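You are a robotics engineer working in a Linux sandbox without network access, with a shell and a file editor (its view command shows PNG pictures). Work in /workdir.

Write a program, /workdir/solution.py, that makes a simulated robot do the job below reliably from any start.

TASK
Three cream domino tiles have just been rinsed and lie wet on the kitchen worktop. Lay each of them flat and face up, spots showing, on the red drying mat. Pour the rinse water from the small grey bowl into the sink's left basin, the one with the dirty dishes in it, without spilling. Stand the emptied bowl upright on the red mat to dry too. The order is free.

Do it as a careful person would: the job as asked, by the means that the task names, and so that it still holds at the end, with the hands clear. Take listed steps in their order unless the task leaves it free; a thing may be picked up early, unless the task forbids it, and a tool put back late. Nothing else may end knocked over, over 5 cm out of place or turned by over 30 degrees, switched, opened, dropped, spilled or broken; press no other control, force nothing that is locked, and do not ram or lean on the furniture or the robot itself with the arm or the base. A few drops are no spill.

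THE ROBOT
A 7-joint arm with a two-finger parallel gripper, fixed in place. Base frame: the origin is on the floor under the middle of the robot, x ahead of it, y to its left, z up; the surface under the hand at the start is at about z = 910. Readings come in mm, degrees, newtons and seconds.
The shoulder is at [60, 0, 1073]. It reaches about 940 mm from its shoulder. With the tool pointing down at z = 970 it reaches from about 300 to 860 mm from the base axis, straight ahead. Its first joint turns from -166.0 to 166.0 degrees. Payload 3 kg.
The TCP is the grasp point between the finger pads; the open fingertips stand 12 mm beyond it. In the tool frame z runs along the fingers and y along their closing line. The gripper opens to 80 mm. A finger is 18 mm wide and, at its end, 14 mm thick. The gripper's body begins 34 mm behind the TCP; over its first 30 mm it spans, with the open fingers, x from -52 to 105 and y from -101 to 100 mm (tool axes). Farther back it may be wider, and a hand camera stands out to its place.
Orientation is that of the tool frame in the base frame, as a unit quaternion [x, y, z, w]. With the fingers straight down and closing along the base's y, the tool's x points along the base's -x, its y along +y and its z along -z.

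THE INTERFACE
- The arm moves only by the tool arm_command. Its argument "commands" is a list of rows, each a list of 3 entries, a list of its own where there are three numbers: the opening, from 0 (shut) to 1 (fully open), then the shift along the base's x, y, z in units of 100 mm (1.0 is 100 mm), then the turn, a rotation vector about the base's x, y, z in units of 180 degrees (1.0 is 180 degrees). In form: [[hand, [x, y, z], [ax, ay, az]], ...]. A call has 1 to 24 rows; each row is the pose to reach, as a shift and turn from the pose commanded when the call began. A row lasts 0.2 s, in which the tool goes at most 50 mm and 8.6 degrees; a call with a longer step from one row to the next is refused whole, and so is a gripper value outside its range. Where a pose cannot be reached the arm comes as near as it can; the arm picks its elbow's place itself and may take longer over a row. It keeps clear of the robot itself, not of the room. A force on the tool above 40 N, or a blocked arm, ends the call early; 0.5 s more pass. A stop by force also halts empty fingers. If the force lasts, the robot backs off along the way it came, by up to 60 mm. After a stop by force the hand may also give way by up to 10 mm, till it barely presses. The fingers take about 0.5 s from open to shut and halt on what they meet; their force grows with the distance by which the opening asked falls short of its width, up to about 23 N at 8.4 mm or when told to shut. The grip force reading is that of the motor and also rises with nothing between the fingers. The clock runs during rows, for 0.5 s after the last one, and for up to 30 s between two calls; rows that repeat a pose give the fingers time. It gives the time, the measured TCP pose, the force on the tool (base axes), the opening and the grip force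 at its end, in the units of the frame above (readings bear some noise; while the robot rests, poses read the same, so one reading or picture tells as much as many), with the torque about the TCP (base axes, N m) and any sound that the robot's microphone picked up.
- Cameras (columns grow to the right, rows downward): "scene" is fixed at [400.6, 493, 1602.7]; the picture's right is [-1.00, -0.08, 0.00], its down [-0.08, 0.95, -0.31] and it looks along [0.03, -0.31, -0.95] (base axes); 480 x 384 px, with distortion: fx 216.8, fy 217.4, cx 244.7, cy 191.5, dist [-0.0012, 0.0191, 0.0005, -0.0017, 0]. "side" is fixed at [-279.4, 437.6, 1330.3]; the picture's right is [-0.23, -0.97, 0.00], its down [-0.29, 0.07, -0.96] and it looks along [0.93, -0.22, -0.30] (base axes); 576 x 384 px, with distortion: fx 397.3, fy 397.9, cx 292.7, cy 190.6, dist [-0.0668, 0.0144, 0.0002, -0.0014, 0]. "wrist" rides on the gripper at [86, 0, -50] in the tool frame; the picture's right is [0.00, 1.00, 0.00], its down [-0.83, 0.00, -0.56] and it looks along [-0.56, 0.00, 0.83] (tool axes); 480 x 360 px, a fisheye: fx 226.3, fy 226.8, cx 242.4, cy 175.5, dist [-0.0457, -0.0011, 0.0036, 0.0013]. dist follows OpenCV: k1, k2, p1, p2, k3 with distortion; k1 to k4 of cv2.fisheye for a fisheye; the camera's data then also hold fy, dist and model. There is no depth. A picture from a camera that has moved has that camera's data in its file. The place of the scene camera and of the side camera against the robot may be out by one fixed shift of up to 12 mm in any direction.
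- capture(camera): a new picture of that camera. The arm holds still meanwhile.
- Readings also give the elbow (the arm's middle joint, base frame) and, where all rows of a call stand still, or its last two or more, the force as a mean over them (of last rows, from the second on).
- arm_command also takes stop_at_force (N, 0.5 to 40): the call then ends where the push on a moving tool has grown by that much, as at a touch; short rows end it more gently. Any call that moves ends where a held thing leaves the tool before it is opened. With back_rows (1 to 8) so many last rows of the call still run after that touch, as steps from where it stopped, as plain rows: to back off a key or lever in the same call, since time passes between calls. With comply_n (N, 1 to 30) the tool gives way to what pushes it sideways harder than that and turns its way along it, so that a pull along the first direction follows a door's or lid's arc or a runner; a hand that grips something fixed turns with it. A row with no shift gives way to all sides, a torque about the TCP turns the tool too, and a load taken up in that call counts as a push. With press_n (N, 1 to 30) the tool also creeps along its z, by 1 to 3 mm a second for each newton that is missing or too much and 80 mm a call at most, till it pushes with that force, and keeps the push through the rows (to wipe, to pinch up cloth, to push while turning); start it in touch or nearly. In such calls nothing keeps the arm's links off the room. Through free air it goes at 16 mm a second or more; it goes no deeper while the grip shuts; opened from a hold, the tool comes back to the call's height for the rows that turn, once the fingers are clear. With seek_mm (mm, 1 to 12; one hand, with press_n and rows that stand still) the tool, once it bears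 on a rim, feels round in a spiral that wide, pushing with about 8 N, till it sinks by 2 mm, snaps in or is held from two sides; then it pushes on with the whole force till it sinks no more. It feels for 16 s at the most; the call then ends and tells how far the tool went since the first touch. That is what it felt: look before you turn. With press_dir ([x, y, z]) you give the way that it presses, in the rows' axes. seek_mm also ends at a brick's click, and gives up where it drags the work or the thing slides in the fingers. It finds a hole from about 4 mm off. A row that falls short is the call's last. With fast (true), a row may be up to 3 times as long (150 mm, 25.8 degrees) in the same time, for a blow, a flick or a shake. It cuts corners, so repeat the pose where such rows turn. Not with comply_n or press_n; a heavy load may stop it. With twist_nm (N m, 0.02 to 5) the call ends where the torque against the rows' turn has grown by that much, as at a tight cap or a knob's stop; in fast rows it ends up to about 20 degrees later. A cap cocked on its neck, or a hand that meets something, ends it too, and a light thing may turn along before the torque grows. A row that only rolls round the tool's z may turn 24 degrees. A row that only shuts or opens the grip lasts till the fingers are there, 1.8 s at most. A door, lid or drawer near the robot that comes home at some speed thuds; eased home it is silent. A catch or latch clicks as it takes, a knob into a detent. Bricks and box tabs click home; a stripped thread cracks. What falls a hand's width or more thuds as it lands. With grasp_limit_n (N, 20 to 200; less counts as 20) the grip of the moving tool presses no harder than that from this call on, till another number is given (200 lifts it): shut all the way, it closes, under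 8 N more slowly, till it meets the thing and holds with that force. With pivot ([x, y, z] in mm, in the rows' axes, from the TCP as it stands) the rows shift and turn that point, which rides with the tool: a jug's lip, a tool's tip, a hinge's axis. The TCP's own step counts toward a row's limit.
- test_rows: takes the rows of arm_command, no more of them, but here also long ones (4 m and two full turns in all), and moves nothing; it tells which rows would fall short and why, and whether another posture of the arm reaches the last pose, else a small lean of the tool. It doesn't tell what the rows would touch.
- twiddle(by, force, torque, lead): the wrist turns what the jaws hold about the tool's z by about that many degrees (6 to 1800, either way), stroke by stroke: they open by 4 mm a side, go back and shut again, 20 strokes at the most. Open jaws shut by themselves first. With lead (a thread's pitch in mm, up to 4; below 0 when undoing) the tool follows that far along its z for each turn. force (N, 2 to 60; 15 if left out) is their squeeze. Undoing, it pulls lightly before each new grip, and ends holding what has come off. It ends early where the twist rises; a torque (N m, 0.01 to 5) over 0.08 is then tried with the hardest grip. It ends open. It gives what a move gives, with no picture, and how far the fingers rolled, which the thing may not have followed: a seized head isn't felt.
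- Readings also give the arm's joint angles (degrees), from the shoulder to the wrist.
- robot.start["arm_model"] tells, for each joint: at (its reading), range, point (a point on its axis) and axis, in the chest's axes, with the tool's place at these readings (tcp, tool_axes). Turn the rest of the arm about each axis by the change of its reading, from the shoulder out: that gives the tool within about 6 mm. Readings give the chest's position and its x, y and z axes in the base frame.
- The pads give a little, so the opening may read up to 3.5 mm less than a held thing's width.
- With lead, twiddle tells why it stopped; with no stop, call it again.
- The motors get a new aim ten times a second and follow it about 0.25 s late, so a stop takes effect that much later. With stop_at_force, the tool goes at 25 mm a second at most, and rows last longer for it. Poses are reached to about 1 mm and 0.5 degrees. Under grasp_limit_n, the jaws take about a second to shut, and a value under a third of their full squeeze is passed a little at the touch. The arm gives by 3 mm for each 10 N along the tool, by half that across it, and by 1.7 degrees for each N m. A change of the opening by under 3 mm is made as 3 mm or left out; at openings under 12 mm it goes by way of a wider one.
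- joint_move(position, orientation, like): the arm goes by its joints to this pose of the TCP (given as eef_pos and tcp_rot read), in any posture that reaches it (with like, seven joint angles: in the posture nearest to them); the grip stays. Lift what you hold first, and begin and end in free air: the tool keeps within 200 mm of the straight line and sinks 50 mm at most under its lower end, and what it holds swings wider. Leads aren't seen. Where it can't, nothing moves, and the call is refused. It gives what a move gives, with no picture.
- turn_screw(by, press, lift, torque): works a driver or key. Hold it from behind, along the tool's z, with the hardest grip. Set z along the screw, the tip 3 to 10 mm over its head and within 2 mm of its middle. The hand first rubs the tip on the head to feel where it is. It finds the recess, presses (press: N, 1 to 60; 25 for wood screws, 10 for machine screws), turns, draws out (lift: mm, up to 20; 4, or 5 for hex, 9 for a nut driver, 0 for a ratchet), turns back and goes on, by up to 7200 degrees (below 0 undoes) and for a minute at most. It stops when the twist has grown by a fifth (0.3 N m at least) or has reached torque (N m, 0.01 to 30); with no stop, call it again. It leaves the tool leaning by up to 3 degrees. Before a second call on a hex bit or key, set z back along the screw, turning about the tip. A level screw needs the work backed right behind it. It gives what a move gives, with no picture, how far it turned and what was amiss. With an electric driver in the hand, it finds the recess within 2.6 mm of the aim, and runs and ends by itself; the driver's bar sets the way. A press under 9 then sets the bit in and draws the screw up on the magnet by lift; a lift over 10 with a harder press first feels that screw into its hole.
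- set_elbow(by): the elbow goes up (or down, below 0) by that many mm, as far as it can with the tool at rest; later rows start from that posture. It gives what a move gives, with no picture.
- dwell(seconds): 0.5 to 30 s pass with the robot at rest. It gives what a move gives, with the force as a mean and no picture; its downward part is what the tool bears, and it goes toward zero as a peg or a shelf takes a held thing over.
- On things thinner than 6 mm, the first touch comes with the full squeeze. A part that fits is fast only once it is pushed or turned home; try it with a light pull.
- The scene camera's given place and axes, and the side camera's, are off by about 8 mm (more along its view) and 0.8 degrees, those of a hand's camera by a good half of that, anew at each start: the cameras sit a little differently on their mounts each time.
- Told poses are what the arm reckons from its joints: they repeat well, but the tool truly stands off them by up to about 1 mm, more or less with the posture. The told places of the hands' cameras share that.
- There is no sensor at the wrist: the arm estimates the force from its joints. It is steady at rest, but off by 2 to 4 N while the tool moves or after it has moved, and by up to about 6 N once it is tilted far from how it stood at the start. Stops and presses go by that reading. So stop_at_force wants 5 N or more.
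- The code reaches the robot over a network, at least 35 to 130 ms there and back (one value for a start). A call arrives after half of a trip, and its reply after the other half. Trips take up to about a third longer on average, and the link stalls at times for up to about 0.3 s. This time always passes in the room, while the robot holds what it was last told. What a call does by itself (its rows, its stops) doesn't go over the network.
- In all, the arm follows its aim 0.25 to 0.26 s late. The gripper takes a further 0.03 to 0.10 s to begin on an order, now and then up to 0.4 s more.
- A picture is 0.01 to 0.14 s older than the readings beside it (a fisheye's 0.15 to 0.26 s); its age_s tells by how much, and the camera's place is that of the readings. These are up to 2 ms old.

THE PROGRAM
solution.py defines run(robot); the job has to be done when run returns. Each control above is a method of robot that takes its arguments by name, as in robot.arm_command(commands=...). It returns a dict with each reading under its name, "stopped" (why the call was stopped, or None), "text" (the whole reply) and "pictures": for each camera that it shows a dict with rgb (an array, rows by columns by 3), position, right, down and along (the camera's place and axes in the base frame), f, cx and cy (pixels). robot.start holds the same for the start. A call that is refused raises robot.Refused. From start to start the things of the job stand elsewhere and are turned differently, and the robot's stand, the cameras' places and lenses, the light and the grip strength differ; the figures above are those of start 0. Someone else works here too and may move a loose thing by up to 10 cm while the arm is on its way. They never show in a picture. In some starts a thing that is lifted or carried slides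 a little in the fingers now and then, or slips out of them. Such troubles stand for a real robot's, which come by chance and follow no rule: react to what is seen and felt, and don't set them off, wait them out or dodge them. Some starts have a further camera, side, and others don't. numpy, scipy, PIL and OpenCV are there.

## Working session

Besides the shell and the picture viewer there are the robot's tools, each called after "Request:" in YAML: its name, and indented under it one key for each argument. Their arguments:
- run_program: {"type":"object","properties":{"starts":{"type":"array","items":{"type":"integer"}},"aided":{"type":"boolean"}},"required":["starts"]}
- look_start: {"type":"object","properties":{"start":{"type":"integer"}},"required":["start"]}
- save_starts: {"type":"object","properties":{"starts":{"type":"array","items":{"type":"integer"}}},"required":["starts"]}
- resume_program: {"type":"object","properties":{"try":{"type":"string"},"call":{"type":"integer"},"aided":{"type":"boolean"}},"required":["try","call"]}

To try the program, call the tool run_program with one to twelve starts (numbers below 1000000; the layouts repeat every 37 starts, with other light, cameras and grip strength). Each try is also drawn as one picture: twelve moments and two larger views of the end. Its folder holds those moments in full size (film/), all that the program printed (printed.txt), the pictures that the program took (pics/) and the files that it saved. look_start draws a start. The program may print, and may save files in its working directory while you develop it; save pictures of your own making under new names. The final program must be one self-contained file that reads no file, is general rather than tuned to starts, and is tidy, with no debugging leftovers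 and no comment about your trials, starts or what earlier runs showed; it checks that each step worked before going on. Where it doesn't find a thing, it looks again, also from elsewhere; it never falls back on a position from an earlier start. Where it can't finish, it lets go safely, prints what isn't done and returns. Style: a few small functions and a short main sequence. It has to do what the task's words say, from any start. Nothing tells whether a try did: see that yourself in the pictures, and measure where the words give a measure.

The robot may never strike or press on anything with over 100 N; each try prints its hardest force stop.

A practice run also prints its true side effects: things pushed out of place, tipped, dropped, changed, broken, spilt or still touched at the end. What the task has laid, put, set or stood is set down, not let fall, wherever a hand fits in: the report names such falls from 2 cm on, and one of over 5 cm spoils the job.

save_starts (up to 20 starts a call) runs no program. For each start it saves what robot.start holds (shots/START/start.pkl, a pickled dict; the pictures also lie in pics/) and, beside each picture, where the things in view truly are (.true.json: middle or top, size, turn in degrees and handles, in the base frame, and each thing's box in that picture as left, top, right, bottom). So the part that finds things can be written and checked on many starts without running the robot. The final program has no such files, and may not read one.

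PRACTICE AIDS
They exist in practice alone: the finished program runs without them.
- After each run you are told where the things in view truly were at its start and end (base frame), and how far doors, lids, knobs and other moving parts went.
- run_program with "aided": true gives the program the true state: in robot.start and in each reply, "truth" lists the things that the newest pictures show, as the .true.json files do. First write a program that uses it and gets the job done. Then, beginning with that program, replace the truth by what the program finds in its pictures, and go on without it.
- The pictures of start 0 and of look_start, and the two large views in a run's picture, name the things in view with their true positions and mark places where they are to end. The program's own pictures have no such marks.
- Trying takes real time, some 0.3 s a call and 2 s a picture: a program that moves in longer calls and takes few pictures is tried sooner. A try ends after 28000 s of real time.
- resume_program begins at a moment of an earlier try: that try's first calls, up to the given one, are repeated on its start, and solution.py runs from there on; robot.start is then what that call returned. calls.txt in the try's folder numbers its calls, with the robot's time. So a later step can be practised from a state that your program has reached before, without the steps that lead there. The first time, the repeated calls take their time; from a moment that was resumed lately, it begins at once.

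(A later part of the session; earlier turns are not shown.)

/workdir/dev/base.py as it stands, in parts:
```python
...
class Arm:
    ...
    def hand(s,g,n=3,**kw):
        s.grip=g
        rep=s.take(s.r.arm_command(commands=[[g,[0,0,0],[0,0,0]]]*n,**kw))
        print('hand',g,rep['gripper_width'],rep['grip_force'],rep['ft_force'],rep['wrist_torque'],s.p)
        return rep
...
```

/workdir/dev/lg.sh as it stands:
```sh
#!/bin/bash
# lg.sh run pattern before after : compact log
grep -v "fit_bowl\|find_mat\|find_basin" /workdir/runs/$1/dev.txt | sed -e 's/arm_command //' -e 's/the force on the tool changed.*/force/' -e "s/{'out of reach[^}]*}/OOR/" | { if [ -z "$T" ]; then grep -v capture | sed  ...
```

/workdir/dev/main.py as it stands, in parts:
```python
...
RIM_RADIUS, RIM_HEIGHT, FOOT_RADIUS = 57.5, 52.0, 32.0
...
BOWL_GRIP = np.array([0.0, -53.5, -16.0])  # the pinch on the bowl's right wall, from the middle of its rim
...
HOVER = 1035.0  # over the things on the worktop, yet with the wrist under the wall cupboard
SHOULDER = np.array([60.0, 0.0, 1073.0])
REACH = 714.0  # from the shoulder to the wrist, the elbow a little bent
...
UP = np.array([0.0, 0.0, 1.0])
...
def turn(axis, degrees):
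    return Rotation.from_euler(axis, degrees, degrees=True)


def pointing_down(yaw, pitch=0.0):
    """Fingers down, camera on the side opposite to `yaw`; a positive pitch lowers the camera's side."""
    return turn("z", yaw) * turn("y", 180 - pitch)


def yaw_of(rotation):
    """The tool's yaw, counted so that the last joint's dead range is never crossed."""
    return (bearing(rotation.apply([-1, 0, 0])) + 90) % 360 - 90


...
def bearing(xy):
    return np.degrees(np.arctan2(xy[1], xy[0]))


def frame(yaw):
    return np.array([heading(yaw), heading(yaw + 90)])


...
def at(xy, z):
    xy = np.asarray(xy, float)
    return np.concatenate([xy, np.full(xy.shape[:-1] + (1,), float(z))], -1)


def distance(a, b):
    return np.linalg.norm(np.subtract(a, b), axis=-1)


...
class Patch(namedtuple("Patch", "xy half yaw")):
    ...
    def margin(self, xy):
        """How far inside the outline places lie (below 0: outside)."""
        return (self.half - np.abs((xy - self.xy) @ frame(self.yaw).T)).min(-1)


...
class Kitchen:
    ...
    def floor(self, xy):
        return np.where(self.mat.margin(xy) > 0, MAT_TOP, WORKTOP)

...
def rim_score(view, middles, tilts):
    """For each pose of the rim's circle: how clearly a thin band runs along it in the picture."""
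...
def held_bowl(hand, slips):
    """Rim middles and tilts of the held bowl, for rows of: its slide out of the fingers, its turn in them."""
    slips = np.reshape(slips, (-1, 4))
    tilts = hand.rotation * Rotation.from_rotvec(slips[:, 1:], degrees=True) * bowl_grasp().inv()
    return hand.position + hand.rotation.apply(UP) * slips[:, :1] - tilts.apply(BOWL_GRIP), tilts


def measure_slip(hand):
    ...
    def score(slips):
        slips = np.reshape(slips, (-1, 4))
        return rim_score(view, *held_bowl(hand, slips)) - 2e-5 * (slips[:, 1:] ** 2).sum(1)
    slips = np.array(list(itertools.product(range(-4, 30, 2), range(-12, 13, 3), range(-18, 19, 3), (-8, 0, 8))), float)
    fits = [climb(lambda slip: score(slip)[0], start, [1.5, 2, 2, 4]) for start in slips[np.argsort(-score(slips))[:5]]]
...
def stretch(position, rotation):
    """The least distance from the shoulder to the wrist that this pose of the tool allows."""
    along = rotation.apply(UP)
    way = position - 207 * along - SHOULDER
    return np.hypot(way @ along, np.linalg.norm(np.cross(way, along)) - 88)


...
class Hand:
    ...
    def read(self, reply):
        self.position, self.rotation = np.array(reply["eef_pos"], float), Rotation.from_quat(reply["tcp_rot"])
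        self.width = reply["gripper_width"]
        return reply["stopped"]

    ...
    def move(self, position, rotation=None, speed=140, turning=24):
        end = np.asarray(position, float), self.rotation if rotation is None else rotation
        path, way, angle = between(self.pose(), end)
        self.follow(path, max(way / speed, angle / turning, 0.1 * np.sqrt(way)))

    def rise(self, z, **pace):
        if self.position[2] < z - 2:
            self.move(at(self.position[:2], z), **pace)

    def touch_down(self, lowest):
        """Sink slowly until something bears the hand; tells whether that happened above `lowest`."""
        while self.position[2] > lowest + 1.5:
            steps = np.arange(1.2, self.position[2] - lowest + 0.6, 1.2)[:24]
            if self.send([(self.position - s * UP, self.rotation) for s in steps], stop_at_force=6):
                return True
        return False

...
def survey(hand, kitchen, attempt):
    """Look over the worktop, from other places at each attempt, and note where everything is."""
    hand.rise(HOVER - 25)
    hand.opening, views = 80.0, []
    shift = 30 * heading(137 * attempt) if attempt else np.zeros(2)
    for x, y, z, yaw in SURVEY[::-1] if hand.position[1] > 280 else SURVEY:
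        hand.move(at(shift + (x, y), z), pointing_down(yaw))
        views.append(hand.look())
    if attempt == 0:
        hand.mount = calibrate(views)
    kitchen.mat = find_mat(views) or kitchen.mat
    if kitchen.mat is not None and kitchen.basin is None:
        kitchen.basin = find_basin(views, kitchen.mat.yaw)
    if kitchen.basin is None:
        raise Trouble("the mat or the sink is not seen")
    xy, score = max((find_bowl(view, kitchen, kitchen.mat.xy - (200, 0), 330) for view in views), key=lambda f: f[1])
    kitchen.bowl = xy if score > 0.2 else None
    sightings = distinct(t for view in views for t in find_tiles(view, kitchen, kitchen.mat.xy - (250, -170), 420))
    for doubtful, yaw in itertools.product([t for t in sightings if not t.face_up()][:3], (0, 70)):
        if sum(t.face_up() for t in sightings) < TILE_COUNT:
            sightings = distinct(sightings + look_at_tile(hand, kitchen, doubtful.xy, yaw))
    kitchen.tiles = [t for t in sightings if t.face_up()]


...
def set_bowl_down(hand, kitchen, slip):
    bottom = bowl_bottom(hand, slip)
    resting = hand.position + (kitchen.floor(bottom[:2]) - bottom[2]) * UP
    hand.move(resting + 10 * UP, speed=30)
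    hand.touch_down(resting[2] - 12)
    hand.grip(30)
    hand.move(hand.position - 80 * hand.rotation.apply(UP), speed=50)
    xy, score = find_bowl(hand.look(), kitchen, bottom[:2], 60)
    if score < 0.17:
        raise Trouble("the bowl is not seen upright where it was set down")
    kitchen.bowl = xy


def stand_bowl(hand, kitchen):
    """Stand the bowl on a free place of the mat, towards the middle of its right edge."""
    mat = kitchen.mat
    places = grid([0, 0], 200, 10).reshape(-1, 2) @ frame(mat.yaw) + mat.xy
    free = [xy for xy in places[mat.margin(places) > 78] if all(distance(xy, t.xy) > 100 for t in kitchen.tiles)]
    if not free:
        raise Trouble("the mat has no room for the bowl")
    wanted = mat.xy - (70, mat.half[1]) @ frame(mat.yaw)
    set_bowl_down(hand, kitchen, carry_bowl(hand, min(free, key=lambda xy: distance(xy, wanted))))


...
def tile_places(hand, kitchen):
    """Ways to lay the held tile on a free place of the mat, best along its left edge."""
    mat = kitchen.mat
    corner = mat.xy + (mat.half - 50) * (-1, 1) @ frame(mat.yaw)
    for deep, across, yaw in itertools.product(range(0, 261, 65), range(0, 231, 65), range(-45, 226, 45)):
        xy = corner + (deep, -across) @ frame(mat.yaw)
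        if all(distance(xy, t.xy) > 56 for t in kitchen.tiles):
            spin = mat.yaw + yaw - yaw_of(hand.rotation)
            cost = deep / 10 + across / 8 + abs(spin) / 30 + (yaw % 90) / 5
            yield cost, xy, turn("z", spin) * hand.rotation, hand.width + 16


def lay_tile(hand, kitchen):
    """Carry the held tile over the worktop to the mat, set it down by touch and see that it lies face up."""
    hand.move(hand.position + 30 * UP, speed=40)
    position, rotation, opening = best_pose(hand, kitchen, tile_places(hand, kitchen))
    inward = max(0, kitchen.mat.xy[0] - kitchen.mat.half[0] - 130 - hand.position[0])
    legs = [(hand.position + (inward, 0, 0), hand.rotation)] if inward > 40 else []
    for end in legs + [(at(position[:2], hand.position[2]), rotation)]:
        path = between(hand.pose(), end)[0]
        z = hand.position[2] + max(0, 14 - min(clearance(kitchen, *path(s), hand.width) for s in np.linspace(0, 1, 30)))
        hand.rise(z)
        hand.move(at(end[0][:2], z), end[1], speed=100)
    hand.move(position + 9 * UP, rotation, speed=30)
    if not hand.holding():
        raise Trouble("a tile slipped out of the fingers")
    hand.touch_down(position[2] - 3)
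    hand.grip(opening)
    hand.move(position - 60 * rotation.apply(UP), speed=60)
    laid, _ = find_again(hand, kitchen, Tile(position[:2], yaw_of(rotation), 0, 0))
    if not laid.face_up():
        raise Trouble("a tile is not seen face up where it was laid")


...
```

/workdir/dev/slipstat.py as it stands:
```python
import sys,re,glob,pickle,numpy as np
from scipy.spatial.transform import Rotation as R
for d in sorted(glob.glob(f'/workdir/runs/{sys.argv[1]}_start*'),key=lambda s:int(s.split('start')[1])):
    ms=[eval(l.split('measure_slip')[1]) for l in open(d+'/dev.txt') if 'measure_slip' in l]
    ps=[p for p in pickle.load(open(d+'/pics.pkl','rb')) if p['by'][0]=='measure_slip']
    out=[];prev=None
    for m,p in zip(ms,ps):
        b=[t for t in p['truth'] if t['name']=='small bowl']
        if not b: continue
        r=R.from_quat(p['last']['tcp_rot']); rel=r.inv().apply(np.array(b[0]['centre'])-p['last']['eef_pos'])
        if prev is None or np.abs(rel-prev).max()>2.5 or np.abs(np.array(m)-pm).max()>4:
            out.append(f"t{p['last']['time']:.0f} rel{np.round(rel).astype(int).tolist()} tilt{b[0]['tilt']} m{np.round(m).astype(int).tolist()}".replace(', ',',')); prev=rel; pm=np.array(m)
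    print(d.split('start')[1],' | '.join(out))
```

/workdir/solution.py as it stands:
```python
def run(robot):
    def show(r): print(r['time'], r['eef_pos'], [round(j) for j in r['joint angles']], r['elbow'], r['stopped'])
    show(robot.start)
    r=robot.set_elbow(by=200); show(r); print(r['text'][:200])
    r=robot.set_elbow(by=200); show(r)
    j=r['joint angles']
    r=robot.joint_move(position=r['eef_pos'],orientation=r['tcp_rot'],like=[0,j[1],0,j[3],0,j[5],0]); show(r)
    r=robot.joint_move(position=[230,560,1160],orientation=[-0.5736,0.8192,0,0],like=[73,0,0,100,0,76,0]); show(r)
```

```bash
cd /workdir/runs; grep -n "rel small\|58 N\|^move\|^hand" 003_start0/printed.txt | sed -e 's/rot err [0-9.]* //' -e 's/ T \[[^]]*\]//' -e 's/ j \[.*//' -e 's/ \[\] {}//' | sed -n 5,42p | cut -c1-125
```

```text
8:move [445. 202. 984.] -> [444.7 202.1 983.5] None F [-0.3, 0.5, -3.0] w 3.8
21:move [ 595. -214.  984.] -> [ 594.9 -213.9  984.4] None F [-0.3, 1.3, -2.6] w 3.8
22:move [ 595. -215.  994.] -> [ 594.9 -216.1  994.7] None F [0.3, 0.4, -3.6] w 3.8
23:move [ 595. -212. 1004.] -> [ 594.8 -211.  1003.9] None F [0.0, -0.2, -3.9] w 3.8
24:move [ 595. -206. 1013.] -> [ 595.4 -207.5 1013.1] None F [0.2, -0.7, -3.7] w 3.8
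25:move [ 595. -197. 1021.] -> [ 594.8 -196.3 1020.6] None F [0.0, -0.5, -4.4] w 3.8
26:move [ 595. -184. 1027.] -> [ 594.2 -184.7 1027.1] None F [-0.9, -1.0, -4.4] w 3.5
27:move [ 595. -169. 1030.] -> [ 595.7 -168.5 1029.6] None F [0.3, -2.1, -4.0] w 3.5
28:move [ 595. -152. 1031.] -> [ 594.4 -152.8 1030.9] None F [0.8, -2.7, -4.3] w 3.5
29:move [ 595. -134. 1038.] -> [ 595.5 -134.1 1038.6] None F [0.4, -1.8, -4.0] w 3.5
30:move [ 595. -114. 1042.] -> [ 595.  -114.  1042.6] None F [1.7, -2.9, -4.7] w 3.5
31:move [ 595.  -94. 1043.] -> [ 595.   -93.7 1043.4] None F [0.5, -3.7, -5.6] w 3.5
32:move [ 595.  -74. 1040.] -> [ 595.1  -73.6 1039.6] None F [1.2, -4.1, -6.6] w 3.5
33:move [ 595. -152. 1031.] -> [ 594.8 -152.4 1030.9] None F [-0.1, -1.1, -4.4] w 3.5
34:move [ 595. -202. 1017.] -> [ 595.1 -201.3 1017.2] None F [-0.3, -0.7, -3.3] w 3.5
35:move [ 595. -214.  984.] -> [ 595.6 -214.9  983.9] None F [-0.1, 0.0, -2.1] w 3.5
36:move [650. 160. 984.] -> [635.2  23.6 995.8] stopped in row 13: the force on the tool passed its limit at 58 N (the readin
37:move [650. 160. 947.] -> [640.4  70.3 980.7] stopped in row 16: the force on the tool changed by as much as was asked; the
38:hand 0.4 31.8 0.0 [-0.1, 0.4, -0.2] [-0.22, 0.06, -0.06] [640.5  70.1 979.1]
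39:move [ 640.   52. 1047.] -> [ 640.2   51.4 1046.7] None F [-0.3, -0.2, 0.5] w 31.8
40:move [ 414.  393. 1030.] -> [ 414.5  394.  1030.1] None F [-0.2, -1.4, 0.2] w 47.8
41:move [414. 393. 935.] -> [413.9 392.3 934.6] None F [-0.4, -1.1, -0.7] w 47.8
42:move [414. 393. 918.] -> [414.2 393.1 922.4] stopped in row 6: the force on the tool changed by as much as was asked; the 
43:move [414. 393. 924.] -> [414.3 393.  923.6] None F [-0.1, -0.7, -0.5] w 47.8
44:hand 0 23.2 23.0 [0.0, -0.4, -0.8] [0.1, -0.02, -0.12] [414.3 393.1 923.6]
45:move [414. 393. 960.] -> [413.2 392.7 960.5] None F [-0.5, -0.6, -0.9] w 23.2
46:move [ 605.  405. 1000.] -> [605.6 405.4 999.7] None F [1.1, 0.0, -1.1] w 23.2
47:move [605. 405. 938.] -> [604.7 404.3 938. ] None F [-0.4, 0.1, -1.1] w 23.2
48:move [605. 405. 920.] -> [605.2 405.  927.7] stopped in row 6: the force on the tool changed by as much as was asked; the 
49:hand 0.5 40.2 0.0 [0.0, 0.2, -0.4] [-0.04, 0.22, -0.01] [605.2 405.  927.7]
50:move [ 605.  405. 1030.] -> [ 604.5  404.7 1029.6] None F [-1.4, -0.6, -1.4] w 40.2
51:move [ 489.  505. 1030.] -> [ 488.9  505.7 1029.6] None F [0.4, 0.6, -0.1] w 48.2
52:move [489. 505. 935.] -> [489.3 504.6 936.4] None F [0.4, -1.7, -0.3] w 48.2
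53:move [489. 505. 918.] -> [489.6 505.2 922.5] stopped in row 7: the force on the tool changed by as much as was asked; the 
54:move [490. 505. 924.] -> [489.  505.  923.8] None F [-0.6, -1.6, -0.9] w 48.2
55:hand 0 23.2 23.0 [-0.5, -1.6, -1.0] [-0.02, 0.0, -0.27] [489.1 504.9 923.7]
56:move [489. 505. 960.] -> [488.7 505.2 959.5] None F [0.4, -0.7, -0.7] w 23.2
57:move [ 660.  405. 1000.] -> [ 660.6  404.7 1000.2] None F [-1.0, -1.1, -0.3] w 23.2
```

```bash
cd /workdir/dev; python3 - <<'E'
s=open('main.py').read()
def rep(a,b):
    global s
    assert s.count(a)==1,(s.count(a),a)
    s=s.replace(a,b)
rep('''        self.width = reply["gripper_width"]
''','''        self.width, self.joints = reply["gripper_width"], reply["joint angles"]
''')
rep('''    def rise(self, z, **pace):
        if self.position[2] < z - 2:
            self.move(at(self.position[:2], z), **pace)
''','''    def rise(self, z):
        if self.position[2] < z - 2:
            self.move(at(self.position[:2], z))

    def untwist(self):
        """Bring the elbow back over the line from the shoulder to the tool; the tool stays where it is."""
        if abs(self.joints[2]) > 20:
            swing = bearing(self.position - SHOULDER)
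            like = [swing, 0, 0, self.joints[3], 0, self.joints[5], swing - yaw_of(self.rotation)]
            self.read(self.robot.joint_move(position=self.position.tolist(),
                                            orientation=self.rotation.as_quat().tolist(), like=like))
''')
rep('''        hand.move(at(shift + (x, y), z), pointing_down(yaw))
''','''        hand.move(at(shift + (x, y), z), pointing_down(yaw))
        hand.untwist()
''')
rep('''    hand.move(resting + 10 * UP, speed=30)
    hand.touch_down(resting[2] - 12)
''','''    hand.move(resting + 16 * UP, speed=30)
    hand.touch_down(kitchen.floor(bottom[:2]) + RIM_HEIGHT + BOWL_GRIP[2] - 8)
''')
rep('''    free = [xy for xy in places[mat.margin(places) > 78] if all(distance(xy, t.xy) > 100 for t in kitchen.tiles)]
''','''    free = [xy for xy in places[mat.margin(places) > 78] if all(distance(xy, t.xy) > 100 for t in kitchen.tiles)
            and stretch(at(xy, HOVER) + BOWL_GRIP, hand.rotation) < REACH - 15]
''')
rep('''    wanted = mat.xy - (70, mat.half[1]) @ frame(mat.yaw)
''','''    wanted = mat.xy + (15, -mat.half[1]) @ frame(mat.yaw)
''')
rep('''        return rim_score(view, *held_bowl(hand, slips)) - 2e-5 * (slips[:, 1:] ** 2).sum(1)
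''','''        return rim_score(view, *held_bowl(hand, slips)) - 2e-5 * (slips ** 2).sum(1)
''')
rep('''    for deep, across, yaw in itertools.product(range(0, 261, 65), range(0, 231, 65), range(-45, 226, 45)):
        xy = corner + (deep, -across) @ frame(mat.yaw)
        if all(distance(xy, t.xy) > 56 for t in kitchen.tiles):
            spin = mat.yaw + yaw - yaw_of(hand.rotation)
            cost = deep / 10 + across / 8 + abs(spin) / 30 + (yaw % 90) / 5
            yield cost, xy, turn("z", spin) * hand.rotation, hand.width + 16
''','''    for deep, across in itertools.product(range(0, 200, 33), range(0, 232, 33)):
        xy = corner + (deep, -across) @ frame(mat.yaw)
        if all(distance(xy, t.xy) > 58 for t in kitchen.tiles):
            passes = sum(distance(np.linspace(hand.position[:2], xy), t.xy).min() < 45 for t in kitchen.tiles)
            for yaw in range(-45, 226, 45):
                spin = mat.yaw + yaw - yaw_of(hand.rotation)
                cost = abs(deep - 66) / 10 + across / 10 + 20 * passes + abs(spin) / 30 + (yaw % 90) / 5
                yield cost, xy, turn("z", spin) * hand.rotation, hand.width + 16
''')
rep('''    hand.move(hand.position + 30 * UP, speed=40)
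''','''    hand.move(hand.position + 20 * UP, speed=40)
''')
rep('''max(0, 14 - min(''','''max(0, 10 - min(''')
open('main.py','w').write(s)
E
cat main.py wrap.py > ../solution.py
```

```text
(no output)
```

Request:
run_program:
  starts: [41,46,47,12,13,14,15,16,17,18,37,38]
  aided: true

```text
start 41: the program ran to its end; ended at 232 s after 139 calls; force stops 0; side effects: none; picture: runs/009_start41/film.png
truly, at the start (base frame, mm): domino middle [331.0, 439.0, 914.0], turned -1.0 degrees; drying mat middle [720.0, 300.0, 912.0], turned -180.0 degrees; domino middle [439.0, 505.0, 914.0], turned -180.0 degrees; domino middle [352.0, 605.0, 914.0], turned -150.0 degrees; small bowl middle [408.0, 211.0, 937.0], turned 42.0 degrees; left sink bowl middle [615.0, -80.0, 810.0], turned -90.0 degrees; juice jug middle [100.0, 803.0, 970.0], turned -20.0 degrees
truly, at the end (base frame, mm): domino middle [560.0, 412.0, 918.0], turned 0.0 degrees; drying mat middle [720.0, 300.0, 912.0], turned 180.0 degrees; domino middle [626.0, 412.0, 918.0], turned 180.0 degrees; domino middle [593.0, 280.0, 918.0], turned 90.0 degrees; small bowl middle [726.0, 217.0, 941.0], turned 45.0 degrees; left sink bowl middle [615.0, -80.0, 810.0], turned -90.0 degrees; juice jug middle [100.0, 803.0, 970.0], turned -20.0 degrees
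truly, parts that move: disposal switch turns from -25 (shut) to 25 (open) degrees: -25 at the start, -25 to -25 on the way, -25 at the end; faucet spout turns from -50 (shut) to 50 (open) degrees: 41 at the start, 41 to 41 on the way, 41 at the end; faucet lever turns from 0 (shut) to 30 (open) degrees: -0 at the start, -0 to -0 on the way, -0 at the end; container cupboard drawer slides from 0 (shut) to 420 (open) mm: 0 at the start, 0 to 0 on the way, 0 at the end
Looking again: a move was stopped in row 6: the held thing left the tool; the commanded pose is now the measured one
Done.

start 46: the program ran to its end; ended at 234 s after 152 calls; force stops 5, the hardest at 41 N; side effects: none; picture: runs/009_start46/film.png
truly, at the start (base frame, mm): domino middle [416.0, 490.0, 914.0], turned 80.0 degrees; drying mat middle [670.0, 450.0, 912.0], turned 180.0 degrees; domino middle [389.0, 655.0, 914.0], turned 180.0 degrees; domino middle [187.0, 770.0, 914.0], turned -173.0 degrees; small bowl middle [330.0, 341.0, 937.0], turned 56.0 degrees; left sink bowl middle [565.0, 70.0, 810.0], turned -90.0 degrees; faucet spout middle [689.0, -218.0, 1191.0], turned to 41.0 degrees (shut -50.0, open 50.0)
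truly, at the end (base frame, mm): domino middle [577.0, 562.0, 918.0], turned 180.0 degrees; drying mat middle [670.0, 450.0, 912.0], turned 180.0 degrees; domino middle [511.0, 562.0, 918.0], turned -180.0 degrees; domino middle [545.0, 460.0, 918.0], turned 89.0 degrees; small bowl middle [676.0, 364.0, 941.0], turned 57.0 degrees; left sink bowl middle [565.0, 70.0, 810.0], turned -90.0 degrees; faucet spout middle [689.0, -218.0, 1191.0], turned to 41.0 degrees (shut -50.0, open 50.0)
truly, parts that move: faucet spout turns from -50 (shut) to 50 (open) degrees: 41 at the start, 41 to 41 on the way, 41 at the end; disposal switch turns from -25 (shut) to 25 (open) degrees: -25 at the start, -25 to -25 on the way, -25 at the end; container cupboard drawer slides from 0 (shut) to 420 (open) mm: 0 at the start, 0 to 0 on the way, 0 at the end; faucet lever turns from 0 (shut) to 30 (open) degrees: -0 at the start, -0 to -0 on the way, -0 at the end
Done.

start 47: the program ran to its end; ended at 205 s after 120 calls; force stops 0; side effects: none; picture: runs/009_start47/film.png
truly, at the start (base frame, mm): domino middle [491.0, 418.0, 914.0], turned 179.0 degrees; drying mat middle [770.0, 350.0, 912.0], turned -180.0 degrees; domino middle [489.0, 555.0, 914.0], turned -180.0 degrees; domino middle [694.0, 570.0, 914.0], turned -5.0 degrees; small bowl middle [453.0, 279.0, 937.0], turned -27.0 degrees; left sink bowl middle [665.0, -30.0, 810.0], turned -90.0 degrees
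truly, at the end (base frame, mm): domino middle [608.0, 462.0, 918.0], turned -180.0 degrees; drying mat middle [770.0, 350.0, 912.0], turned 180.0 degrees; domino middle [641.0, 328.0, 918.0], turned 90.0 degrees; domino middle [674.0, 466.0, 918.0], turned -1.0 degrees; small bowl middle [774.0, 267.0, 941.0], turned -25.0 degrees; left sink bowl middle [665.0, -30.0, 810.0], turned -90.0 degrees; disposal switch middle [397.0, 390.0, 767.0], turned to -25.0 degrees (shut -25.0, open 25.0); cereal bowl middle [565.0, 60.0, 754.0], turned -180.0 degrees; paper towel roll middle [905.0, 625.0, 1059.0], turned -180.0 degrees; paper towel holder middle [905.0, 625.0, 1077.0], turned -180.0 degrees; side plate middle [735.0, 55.0, 734.0], turned -180.0 degrees; water bill middle [720.0, 730.0, 911.0], turned -172.0 degrees
truly, parts that move: disposal switch turns from -25 (shut) to 25 (open) degrees: -25 at the start, -25 to -25 on the way, -25 at the end; speaker louder key slides from 0 (shut) to 2 (open) mm: -0 at the start, -0 to -0 on the way, -0 at the end; faucet spout turns from -50 (shut) to 50 (open) degrees: 41 at the start, 41 to 41 on the way, 41 at the end; faucet lever turns from 0 (shut) to 30 (open) degrees: -0 at the start, -0 to -0 on the way, -0 at the end; container cupboard drawer slides from 0 (shut) to 420 (open) mm: 0 at the start, 0 to 0 on the way, 0 at the end
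Done.

start 12: the program ran to its end; ended at 217 s after 129 calls; force stops 0; side effects: none; picture: runs/009_start12/film.png
truly, at the start (base frame, mm): domino middle [472.0, 391.0, 914.0], turned -158.0 degrees; drying mat middle [720.0, 300.0, 912.0], turned 180.0 degrees; domino middle [439.0, 505.0, 914.0], turned 180.0 degrees; domino middle [275.0, 600.0, 914.0], turned -143.0 degrees; small bowl middle [379.0, 207.0, 937.0], turned 108.0 degrees; left sink bowl middle [615.0, -80.0, 810.0], turned -90.0 degrees
truly, at the end (base frame, mm): domino middle [628.0, 411.0, 918.0], turned 180.0 degrees; drying mat middle [720.0, 300.0, 912.0], turned 180.0 degrees; domino middle [562.0, 411.0, 918.0], turned -180.0 degrees; domino middle [596.0, 313.0, 918.0], turned 90.0 degrees; small bowl middle [730.0, 218.0, 941.0], turned 105.0 degrees; left sink bowl middle [615.0, -80.0, 810.0], turned -90.0 degrees; paper towel roll middle [855.0, 575.0, 1059.0], turned 180.0 degrees; paper towel holder middle [855.0, 575.0, 1077.0], turned 180.0 degrees; water bill middle [670.0, 680.0, 911.0], turned -172.0 degrees; cereal bowl middle [515.0, 10.0, 754.0], turned 180.0 degrees; side plate middle [685.0, 5.0, 734.0], turned 180.0 degrees
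truly, parts that move: disposal switch turns from -25 (shut) to 25 (open) degrees: -25 at the start, -25 to -25 on the way, -25 at the end; faucet spout turns from -50 (shut) to 50 (open) degrees: 41 at the start, 41 to 41 on the way, 41 at the end; faucet lever turns from 0 (shut) to 30 (open) degrees: -0 at the start, -0 to -0 on the way, -0 at the end; container cupboard drawer slides from 0 (shut) to 420 (open) mm: 0 at the start, 0 to 0 on the way, 0 at the end
Done.

start 13: the program ran to its end; ended at 188 s after 116 calls; force stops 0; side effects: none; picture: runs/009_start13/film.png
truly, at the start (base frame, mm): domino middle [445.0, 418.0, 914.0], turned 147.0 degrees; drying mat middle [720.0, 350.0, 912.0], turned -180.0 degrees; domino middle [439.0, 555.0, 914.0], turned -180.0 degrees; domino middle [351.0, 688.0, 914.0], turned 1.0 degrees; small bowl middle [429.0, 250.0, 937.0], turned -4.0 degrees; left sink bowl middle [615.0, -30.0, 810.0], turned -90.0 degrees
truly, at the end (base frame, mm): domino middle [627.0, 461.0, 918.0], turned -180.0 degrees; drying mat middle [720.0, 350.0, 912.0], turned -180.0 degrees; domino middle [560.0, 462.0, 918.0], turned -180.0 degrees; domino middle [595.0, 328.0, 918.0], turned -90.0 degrees; small bowl middle [731.0, 266.0, 941.0], turned -9.0 degrees; left sink bowl middle [615.0, -30.0, 810.0], turned -90.0 degrees
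truly, parts that move: faucet spout turns from -50 (shut) to 50 (open) degrees: 41 at the start, 41 to 41 on the way, 41 at the end; disposal switch turns from -25 (shut) to 25 (open) degrees: -25 at the start, -25 to -25 on the way, -25 at the end; faucet lever turns from 0 (shut) to 30 (open) degrees: -0 at the start, -0 to -0 on the way, -0 at the end; container cupboard drawer slides from 0 (shut) to 420 (open) mm: 0 at the start, 0 to 0 on the way, 0 at the end
Done.

start 14: the program ran to its end; ended at 206 s after 117 calls; force stops 0; side effects: none; picture: runs/009_start14/film.png
truly, at the start (base frame, mm): domino middle [364.0, 389.0, 914.0], turned 46.0 degrees; drying mat middle [670.0, 250.0, 912.0], turned 180.0 degrees; domino middle [389.0, 455.0, 914.0], turned 180.0 degrees; domino middle [291.0, 677.0, 914.0], turned 10.0 degrees; small bowl middle [348.0, 197.0, 937.0], turned -123.0 degrees; left sink bowl middle [565.0, -130.0, 810.0], turned -90.0 degrees
truly, at the end (base frame, mm): domino middle [576.0, 365.0, 918.0], turned 0.0 degrees; drying mat middle [670.0, 250.0, 912.0], turned 180.0 degrees; domino middle [510.0, 366.0, 918.0], turned -180.0 degrees; domino middle [675.0, 365.0, 918.0], turned 0.0 degrees; small bowl middle [677.0, 166.0, 941.0], turned -122.0 degrees; left sink bowl middle [565.0, -130.0, 810.0], turned -90.0 degrees; paper towel roll middle [805.0, 525.0, 1059.0], turned 180.0 degrees; paper towel holder middle [805.0, 525.0, 1077.0], turned 180.0 degrees; water bill middle [620.0, 630.0, 911.0], turned -172.0 degrees; speaker louder key middle [739.0, 806.0, 985.0], slid to -0.0 (shut 0.0, open 2.0)
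truly, parts that move: disposal switch turns from -25 (shut) to 25 (open) degrees: -25 at the start, -25 to -25 on the way, -25 at the end; faucet spout turns from -50 (shut) to 50 (open) degrees: 41 at the start, 41 to 41 on the way, 41 at the end; faucet lever turns from 0 (shut) to 30 (open) degrees: -0 at the start, -0 to -0 on the way, -0 at the end; container cupboard drawer slides from 0 (shut) to 420 (open) mm: 0 at the start, 0 to 0 on the way, 0 at the end; speaker louder key slides from 0 (shut) to 2 (open) mm: -0 at the start, -0 to -0 on the way, -0 at the end; speaker quieter key slides from 0 (shut) to 2 (open) mm: -0 at the start, -0 to -0 on the way, -0 at the end
Done.

start 15: the program ran to its end; ended at 198 s after 114 calls; force stops 0; side effects: none; picture: runs/009_start15/film.png
truly, at the start (base frame, mm): domino middle [422.0, 322.0, 914.0], turned -39.0 degrees; drying mat middle [720.0, 300.0, 912.0], turned 180.0 degrees; domino middle [439.0, 505.0, 914.0], turned 180.0 degrees; domino middle [405.0, 556.0, 914.0], turned 91.0 degrees; small bowl middle [432.0, 221.0, 937.0], turned -1.0 degrees; left sink bowl middle [615.0, -80.0, 810.0], turned -90.0 degrees; juice jug middle [100.0, 803.0, 970.0], turned -20.0 degrees
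truly, at the end (base frame, mm): domino middle [628.0, 409.0, 918.0], turned 0.0 degrees; drying mat middle [720.0, 300.0, 912.0], turned 180.0 degrees; domino middle [562.0, 410.0, 918.0], turned -180.0 degrees; domino middle [594.0, 278.0, 918.0], turned 90.0 degrees; small bowl middle [729.0, 218.0, 941.0], turned -10.0 degrees; left sink bowl middle [615.0, -80.0, 810.0], turned -90.0 degrees; paper towel roll middle [855.0, 575.0, 1059.0], turned 180.0 degrees; cereal bowl middle [515.0, 10.0, 754.0], turned 180.0 degrees; paper towel holder middle [855.0, 575.0, 1077.0], turned 180.0 degrees; side plate middle [685.0, 5.0, 734.0], turned 180.0 degrees; water bill middle [670.0, 680.0, 911.0], turned -172.0 degrees
truly, parts that move: container cupboard drawer slides from 0 (shut) to 420 (open) mm: 0 at the start, 0 to 0 on the way, 0 at the end; disposal switch turns from -25 (shut) to 25 (open) degrees: -25 at the start, -25 to -25 on the way, -25 at the end; faucet spout turns from -50 (shut) to 50 (open) degrees: 41 at the start, 41 to 41 on the way, 41 at the end; faucet lever turns from 0 (shut) to 30 (open) degrees: -0 at the start, -0 to -0 on the way, -0 at the end
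Done.

start 16: the program ran to its end; ended at 204 s after 116 calls; force stops 0; side effects: none; picture: runs/009_start16/film.png
truly, at the start (base frame, mm): domino middle [468.0, 436.0, 914.0], turned -156.0 degrees; drying mat middle [720.0, 300.0, 912.0], turned -180.0 degrees; domino middle [439.0, 505.0, 914.0], turned -180.0 degrees; domino middle [363.0, 727.0, 914.0], turned -17.0 degrees; small bowl middle [416.0, 290.0, 937.0], turned -91.0 degrees; left sink bowl middle [615.0, -80.0, 810.0], turned -90.0 degrees
truly, at the end (base frame, mm): domino middle [626.0, 413.0, 918.0], turned -180.0 degrees; drying mat middle [720.0, 300.0, 912.0], turned 180.0 degrees; domino middle [560.0, 412.0, 918.0], turned -180.0 degrees; domino middle [724.0, 412.0, 918.0], turned 0.0 degrees; small bowl middle [730.0, 221.0, 941.0], turned -94.0 degrees; left sink bowl middle [615.0, -80.0, 810.0], turned -90.0 degrees; paper towel roll middle [855.0, 575.0, 1059.0], turned -180.0 degrees; paper towel holder middle [855.0, 575.0, 1077.0], turned -180.0 degrees; water bill middle [670.0, 680.0, 911.0], turned -172.0 degrees
truly, parts that move: disposal switch turns from -25 (shut) to 25 (open) degrees: -25 at the start, -25 to -25 on the way, -25 at the end; faucet spout turns from -50 (shut) to 50 (open) degrees: 41 at the start, 41 to 41 on the way, 41 at the end; faucet lever turns from 0 (shut) to 30 (open) degrees: -0 at the start, -0 to -0 on the way, -0 at the end; container cupboard drawer slides from 0 (shut) to 420 (open) mm: 0 at the start, 0 to 0 on the way, 0 at the end; speaker louder key slides from 0 (shut) to 2 (open) mm: -0 at the start, -0 to -0 on the way, -0 at the end; speaker quieter key slides from 0 (shut) to 2 (open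) mm: -0 at the start, -0 to -0 on the way, -0 at the end; speaker play key slides from 0 (shut) to 2 (open) mm: -0 at the start, -0 to -0 on the way, -0 at the end
Done.

start 17: the program ran to its end; ended at 192 s after 120 calls; force stops 0; side effects: none; picture: runs/009_start17/film.png
truly, at the start (base frame, mm): domino middle [469.0, 436.0, 914.0], turned -67.0 degrees; drying mat middle [720.0, 300.0, 912.0], turned 180.0 degrees; domino middle [439.0, 505.0, 914.0], turned 180.0 degrees; domino middle [373.0, 531.0, 914.0], turned -158.0 degrees; small bowl middle [387.0, 226.0, 937.0], turned 14.0 degrees; left sink bowl middle [615.0, -80.0, 810.0], turned -90.0 degrees
truly, at the end (base frame, mm): domino middle [626.0, 411.0, 918.0], turned 0.0 degrees; drying mat middle [720.0, 300.0, 912.0], turned 180.0 degrees; domino middle [559.0, 413.0, 918.0], turned -180.0 degrees; domino middle [594.0, 312.0, 918.0], turned 90.0 degrees; small bowl middle [726.0, 215.0, 941.0], turned 15.0 degrees; left sink bowl middle [615.0, -80.0, 810.0], turned -90.0 degrees
truly, parts that move: disposal switch turns from -25 (shut) to 25 (open) degrees: -25 at the start, -25 to -25 on the way, -25 at the end; faucet spout turns from -50 (shut) to 50 (open) degrees: 41 at the start, 41 to 41 on the way, 41 at the end; faucet lever turns from 0 (shut) to 30 (open) degrees: -0 at the start, -0 to -0 on the way, -0 at the end; container cupboard drawer slides from 0 (shut) to 420 (open) mm: 0 at the start, 0 to 0 on the way, 0 at the end
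Done.

start 18: the program ran to its end; ended at 194 s after 114 calls; force stops 0; side effects: none; picture: runs/009_start18/film.png
truly, at the start (base frame, mm): domino middle [345.0, 491.0, 914.0], turned -40.0 degrees; drying mat middle [720.0, 350.0, 912.0], turned 180.0 degrees; domino middle [439.0, 555.0, 914.0], turned 180.0 degrees; domino middle [380.0, 639.0, 914.0], turned 52.0 degrees; small bowl middle [394.0, 300.0, 937.0], turned 106.0 degrees; left sink bowl middle [615.0, -30.0, 810.0], turned -90.0 degrees
truly, at the end (base frame, mm): domino middle [560.0, 461.0, 918.0], turned 0.0 degrees; drying mat middle [720.0, 350.0, 912.0], turned 180.0 degrees; domino middle [626.0, 461.0, 918.0], turned -180.0 degrees; domino middle [593.0, 330.0, 918.0], turned -90.0 degrees; small bowl middle [727.0, 268.0, 941.0], turned 105.0 degrees; left sink bowl middle [615.0, -30.0, 810.0], turned -90.0 degrees
truly, parts that move: disposal switch turns from -25 (shut) to 25 (open) degrees: -25 at the start, -25 to -25 on the way, -25 at the end; faucet spout turns from -50 (shut) to 50 (open) degrees: 41 at the start, 41 to 41 on the way, 41 at the end; faucet lever turns from 0 (shut) to 30 (open) degrees: -0 at the start, -0 to -0 on the way, -0 at the end; container cupboard drawer slides from 0 (shut) to 420 (open) mm: 0 at the start, 0 to 0 on the way, 0 at the end
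Done.

start 37: the program ran to its end; ended at 258 s after 150 calls; force stops 0; side effects: none; picture: runs/009_start37/film.png
truly, at the start (base frame, mm): domino middle [414.0, 393.0, 914.0], turned 45.0 degrees; drying mat middle [770.0, 300.0, 912.0], turned -180.0 degrees; domino middle [489.0, 505.0, 914.0], turned -180.0 degrees; domino middle [455.0, 644.0, 914.0], turned -166.0 degrees; small bowl middle [445.0, 257.0, 937.0], turned -44.0 degrees; left sink bowl middle [665.0, -80.0, 810.0], turned -90.0 degrees
truly, at the end (base frame, mm): domino middle [610.0, 411.0, 918.0], turned 0.0 degrees; drying mat middle [770.0, 300.0, 912.0], turned 180.0 degrees; domino middle [676.0, 412.0, 918.0], turned -180.0 degrees; domino middle [643.0, 346.0, 918.0], turned 90.0 degrees; small bowl middle [778.0, 215.0, 941.0], turned -45.0 degrees; left sink bowl middle [665.0, -80.0, 810.0], turned -90.0 degrees
truly, parts that move: disposal switch turns from -25 (shut) to 25 (open) degrees: -25 at the start, -25 to -25 on the way, -25 at the end; container cupboard drawer slides from 0 (shut) to 420 (open) mm: 0 at the start, 0 to 0 on the way, 0 at the end; speaker louder key slides from 0 (shut) to 2 (open) mm: -0 at the start, -0 to -0 on the way, -0 at the end; faucet spout turns from -50 (shut) to 50 (open) degrees: 41 at the start, 41 to 41 on the way, 41 at the end; faucet lever turns from 0 (shut) to 30 (open) degrees: -0 at the start, -0 to -0 on the way, -0 at the end
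Looking again: a move was stopped in row 3: the held thing left the tool; the commanded pose is now the measured one
Looking again: a move was stopped in row 19: the held thing left the tool; the commanded pose is now the measured one
Done.

start 38: the program ran to its end; ended at 210 s after 125 calls; force stops 0; side effects: none; picture: runs/009_start38/film.png
truly, at the start (base frame, mm): domino middle [422.0, 402.0, 914.0], turned 24.0 degrees; drying mat middle [770.0, 300.0, 912.0], turned 180.0 degrees; domino middle [489.0, 505.0, 914.0], turned 180.0 degrees; domino middle [670.0, 544.0, 914.0], turned 79.0 degrees; small bowl middle [428.0, 204.0, 937.0], turned 33.0 degrees; left sink bowl middle [665.0, -80.0, 810.0], turned -90.0 degrees
truly, at the end (base frame, mm): domino middle [643.0, 344.0, 918.0], turned -90.0 degrees; drying mat middle [770.0, 300.0, 912.0], turned 180.0 degrees; domino middle [610.0, 412.0, 918.0], turned -179.0 degrees; domino middle [677.0, 411.0, 918.0], turned 90.0 degrees; small bowl middle [778.0, 218.0, 941.0], turned 34.0 degrees; left sink bowl middle [665.0, -80.0, 810.0], turned -90.0 degrees; paper towel roll middle [905.0, 575.0, 1059.0], turned 180.0 degrees; paper towel holder middle [905.0, 575.0, 1077.0], turned 180.0 degrees; disposal switch middle [397.0, 340.0, 767.0], turned to -25.0 degrees (shut -25.0, open 25.0); water bill middle [720.0, 680.0, 911.0], turned -172.0 degrees; cereal bowl middle [565.0, 10.0, 754.0], turned 180.0 degrees
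truly, parts that move: disposal switch turns from -25 (shut) to 25 (open) degrees: -25 at the start, -25 to -25 on the way, -25 at the end; container cupboard drawer slides from 0 (shut) to 420 (open) mm: 0 at the start, 0 to 0 on the way, 0 at the end; speaker louder key slides from 0 (shut) to 2 (open) mm: -0 at the start, -0 to -0 on the way, -0 at the end; speaker quieter key slides from 0 (shut) to 2 (open) mm: -0 at the start, -0 to -0 on the way, -0 at the end; speaker play key slides from 0 (shut) to 2 (open) mm: -0 at the start, -0 to -0 on the way, -0 at the end; faucet spout turns from -50 (shut) to 50 (open) degrees: 41 at the start, 41 to 41 on the way, 41 at the end; faucet lever turns from 0 (shut) to 30 (open) degrees: -0 at the start, -0 to -0 on the way, -0 at the end; speaker power key slides from 0 (shut) to 2 (open) mm: -0 at the start, -0 to -0 on the way, -0 at the end
Done.
```

```bash
cd /workdir/dev; python3 slipstat.py 009 | cut -c1-260; grep -n "passed its limit\|blocked" ../runs/009_start46/dev.txt | sed -e 's/(the readings.*} / /' | cut -c1-260; echo; grep -A2 "left the tool" ../runs/009_start37/dev.txt ../runs/009_start41/dev.txt -h | sed -e 's/ j \[[^]]*\]//' -e 's/{.*}//' -e 's/: the held.*one//' -e 's/arm_command//' | cut -c1-200
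```

```text
12 t35 rel[-2,47,23] tilt0 m[-1,0,-1,1] | t37 rel[-2,47,25] tilt3 m[-1,3,0,1]
13 t34 rel[-1,48,23] tilt0 m[3,0,-2,1] | t37 rel[-2,46,25] tilt3 m[1,3,-1,0]
14 t36 rel[-1,48,23] tilt0 m[2,1,0,0]
15 t35 rel[0,48,23] tilt0 m[0,0,0,2] | t38 rel[-2,47,27] tilt2 m[1,2,-3,1] | t72 rel[-1,48,29] tilt3 m[2,2,1,1]
16 t36 rel[0,48,23] tilt0 m[2,-1,-1,1] | t46 rel[-1,48,26] tilt1 m[2,0,0,0]
17 t36 rel[1,48,23] tilt0 m[2,0,-1,1]
18 t35 rel[0,48,23] tilt0 m[0,0,0,0]
37 t38 rel[0,48,23] tilt0 m[4,-2,-1,2] | t51 rel[0,47,24] tilt2 m[0,2,0,-1] | t79 rel[0,48,24] tilt1 m[5,-3,0,0]
38 t40 rel[0,48,23] tilt0 m[2,0,0,0]
41 t34 rel[2,48,24] tilt1 m[4,-2,-1,-1]
46 t38 rel[-1,48,24] tilt0 m[3,1,0,-1]
47 t43 rel[0,48,23] tilt0 m[3,0,-1,0]
123: 139.3 #82 arm_command n2 [389.1, 652.2, 921.7] yaw89/tilt0 w 44.0 Fz 3.6 j [63, 42, 0, 79, 0, 59, -26] stopped in row 2: the force on the tool passed its limit at 41 N  d[577, 562, 918]y180t0 d[389, 655, 914]y180t0 d[187, 770, 914]y-173t0 s[676, 364, 941]
140: 158.7 #98 arm_command n2 [510.7, 559.3, 925.6] yaw90/tilt0 w 23.2 Fz 5.1 j [51, 39, 0, 84, 0, 58, -39] stopped in row 2: the force on the tool passed its limit at 41 N  d[577, 562, 918]y180t0 d[511, 562, 918]y-180t0 d[187, 770, 914]y-173t0 s[676, 364, 940
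141: 159.9 #99 arm_command n3 [510.7, 559.2, 925.6] yaw90/tilt0 w 39.2 Fz 1.1 j [51, 39, 0, 84, 0, 58, -39] stopped in row 1: the force on the tool passed its limit at 40 N  d[577, 562, 918]y180t0 d[511, 562, 918]y-180t0 d[187, 770, 914]y-173t0 s[676, 364, 940
164: 182.7 #118 arm_command n2 [187.3, 768.2, 921.6] yaw97/tilt0 w 44.2 Fz 5.2 j [77, 54, 7, 58, -6, 68, -14] stopped in row 2: the force on the tool passed its limit at 41 N  d[577, 562, 918]y180t0 d[511, 562, 918]y-180t0 d[187, 770, 914]y-173t0 s[676, 364, 9
166: 184.7 #120 arm_command n3 [187.2, 768.3, 921.6] yaw97/tilt0 w 36.4 Fz 2.4 j [77, 54, 7, 58, -6, 68, -14] stopped in row 1: the force on the tool passed its limit at 40 N  d[577, 562, 918]y180t0 d[511, 562, 918]y-180t0 d[187, 770, 914]y-173t0 s[676, 364, 9

 136.7 #80  n3 [610.2, 411.5, 934.4] yaw90/tilt0 w 0.0 Fz -0.1 stopped in row 3  d[610, 411, 918]y0t0 d[676, 412, 918]y-180t0 d[455, 644, 914]y-166t0 s[778, 215, 941]y-45t0
 138.0 #81  n3 [610.2, 411.5, 934.5] yaw90/tilt0 w 22.0 Fz 0.0   d[610, 411, 918]y0t0 d[676, 412, 918]y-180t0 d[455, 644, 914]y-166t0 s[778, 215, 941]y-45t0
 139.8 #82  n6 [610.5, 411.3, 1010.1] yaw90/tilt0 w 22.0 Fz -3.2   d[610, 411, 918]y0t0 d[676, 412, 918]y-180t0 d[455, 644, 914]y-166t0 s[778, 215, 941]y-45t0
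--
 186.4 #107  n23 [600.4, 302.6, 942.8] yaw6/tilt0 w 0.0 Fz -2.6 stopped in row 19: the held thing left the tool; the commanded pose is now the measured on  d[610, 411, 918]y0t0 d[676, 412, 918]y-180t0
 187.7 #108  n3 [600.0, 302.2, 943.2] yaw6/tilt0 w 22.0 Fz -0.9   d[610, 411, 918]y0t0 d[676, 412, 918]y-180t0 d[580, 349, 918]y109t0 s[778, 215, 941]y-45t0
 189.5 #109  n6 [599.7, 302.2, 1009.5] yaw6/tilt0 w 22.0 Fz -1.5   d[610, 411, 918]y0t0 d[676, 412, 918]y-180t0 d[580, 349, 918]y109t0 s[778, 215, 941]y-45t0
--
 105.4 #58  n12 [534.6, 456.5, 942.2] yaw90/tilt0 w 0.0 Fz -1.4 stopped in row 6  d[331, 439, 914]y-1t0 d[466, 493, 914]y-179t0 d[352, 605, 914]y-150t0 s[726, 217, 941]y45t0
 106.8 #59  n3 [534.7, 456.4, 942.0] yaw90/tilt0 w 22.1 Fz 1.8   d[331, 439, 914]y-1t0 d[466, 493, 914]y-179t0 d[352, 605, 914]y-150t0 s[726, 217, 941]y45t0
 108.5 #60  n6 [535.0, 456.1, 1010.5] yaw90/tilt0 w 22.1 Fz -1.5   d[331, 439, 914]y-1t0 d[466, 493, 914]y-179t0 d[352, 605, 914]y-150t0 s[726, 217, 941]y45t0
```

```bash
cd /workdir/dev; ./lg.sh 009_start46 130 146 | sed -e 's/ j \[[^]]*\]//' | cut -c1-130;  ./lg.sh 009_start46 153 162 | sed -e 's/ j \[[^]]*\]//'| cut -c1-130; T=1 W=400 ./lg.sh 009_start46 140 143 | head -2 | cut -c1-400; grep -n "#82\b\|^82\b" ../runs/009_start46/calls.txt | cut -c1-300; sed -n 80,83p ../runs/009_start46/calls.txt | cut -c1-250
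```

```text
 130.2 #73 n6 [388.2, 651.3, 921.7] yaw89/tilt0 w 44.2 Fz 4.4  
 131.2 #74 n2 [388.2, 651.3, 921.7] yaw89/tilt0 w 44.4 Fz 7.9  
 132.2 #75 n2 [388.3, 651.3, 921.7] yaw89/tilt0 w 44.4 Fz 12.9  
 133.2 #76 n2 [388.3, 651.3, 921.7] yaw89/tilt0 w 44.4 Fz 15.9  
 134.2 #77 n2 [388.3, 651.3, 921.7] yaw89/tilt0 w 44.4 Fz 19.3  
 135.1 #78 n2 [388.3, 651.3, 921.7] yaw89/tilt0 w 44.4 Fz 23.9  
 136.1 #79 n2 [388.3, 651.3, 921.7] yaw89/tilt0 w 44.4 Fz 27.3  
 137.1 #80 n2 [388.3, 651.3, 921.7] yaw89/tilt0 w 44.4 Fz 32.1  
 138.1 #81 n2 [388.3, 651.2, 921.7] yaw89/tilt0 w 44.4 Fz 35.3  
 139.3 #82 n2 [389.1, 652.2, 921.7] yaw89/tilt0 w 44.0 Fz 3.6 stopped in row 2: the force on the tool passed its limit a
 140.5 #83 n3 [388.7, 651.8, 921.6] yaw89/tilt0 w 44.0 Fz 1.1  {'stops so far': '1, the hardest at 41 N'}
 141.9 #84 n3 [389.1, 652.1, 921.7] yaw89/tilt0 w 23.2 Fz 0.8  {'stops so far': '1, the hardest at 41 N'}
 141.9 >> lay_tile
 143.3 #85 n4 [389.2, 651.9, 941.7] yaw89/tilt0 w 23.2 Fz 0.1  {'stops so far': '1, the hardest at 41 N'}
 143.3    best_pose ([510.0, 558.0, 926.0] yaw90/tilt0 39.2)
 145.9 #87 n9 [509.6, 558.4, 941.3] yaw90/tilt0 w 23.2 Fz 0.4  {'stops so far': '1, the hardest at 41 N'}
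 153.7 #93 n2 [510.4, 558.5, 925.5] yaw90/tilt0 w 23.2 Fz 21.7  {'stops so far': '1, the hardest at 41 N'}
 154.6 #94 n2 [510.4, 558.5, 925.5] yaw90/tilt0 w 23.2 Fz 25.1  {'stops so far': '1, the hardest at 41 N'}
 155.6 #95 n2 [510.4, 558.5, 925.5] yaw90/tilt0 w 23.2 Fz 29.8  {'stops so far': '1, the hardest at 41 N'}
 156.6 #96 n2 [510.4, 558.5, 925.5] yaw90/tilt0 w 23.2 Fz 33.1  {'stops so far': '1, the hardest at 41 N'}
 157.6 #97 n2 [510.4, 558.5, 925.4] yaw90/tilt0 w 23.2 Fz 36.3  {'stops so far': '1, the hardest at 41 N'}
 158.7 #98 n2 [510.7, 559.3, 925.6] yaw90/tilt0 w 23.2 Fz 5.1 stopped in row 2: the force on the tool passed its limit a
 159.9 #99 n3 [510.7, 559.2, 925.6] yaw90/tilt0 w 39.2 Fz 1.1 stopped in row 1: the force on the tool passed its limit a
 161.9 #100 n7 [509.6, 557.7, 986.1] yaw90/tilt0 w 39.2 Fz -1.0  {'stops so far': '3, the hardest at 41 N'}
 161.9    find_again (([510.2, 559.4] 89.9 0.404 0.879) False)
 161.9 >> pick_tile
 161.9    best_pose ([186.9, 768.0, 922.0] yaw97/tilt0 44)
 140.5 #83 n3 [388.7, 651.8, 921.6] yaw89/tilt0 w 44.0 Fz 1.1 j [63, 41, 0, 80, 0, 59, -26]  {'stops so far': '1, the hardest at 41 N'} d[577, 562, 918]y180t0 d[389, 655, 914]y180t0 d[187, 770, 914]y-173t0 s[676, 364, 941]y57t0
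 141.9 #84 n3 [389.1, 652.1, 921.7] yaw89/tilt0 w 23.2 Fz 0.8 j [63, 41, 0, 80, 0, 59, -26]  {'stops so far': '1, the hardest at 41 N'} d[577, 562, 918]y180t0 d[389, 655, 914]y179t0 d[187, 770, 914]y-173t0 s[676, 364, 941]y57t0
82:82 139.3 s arm_command
80 137.1 s arm_command
81 138.1 s arm_command
82 139.3 s arm_command
83 140.5 s arm_command
```

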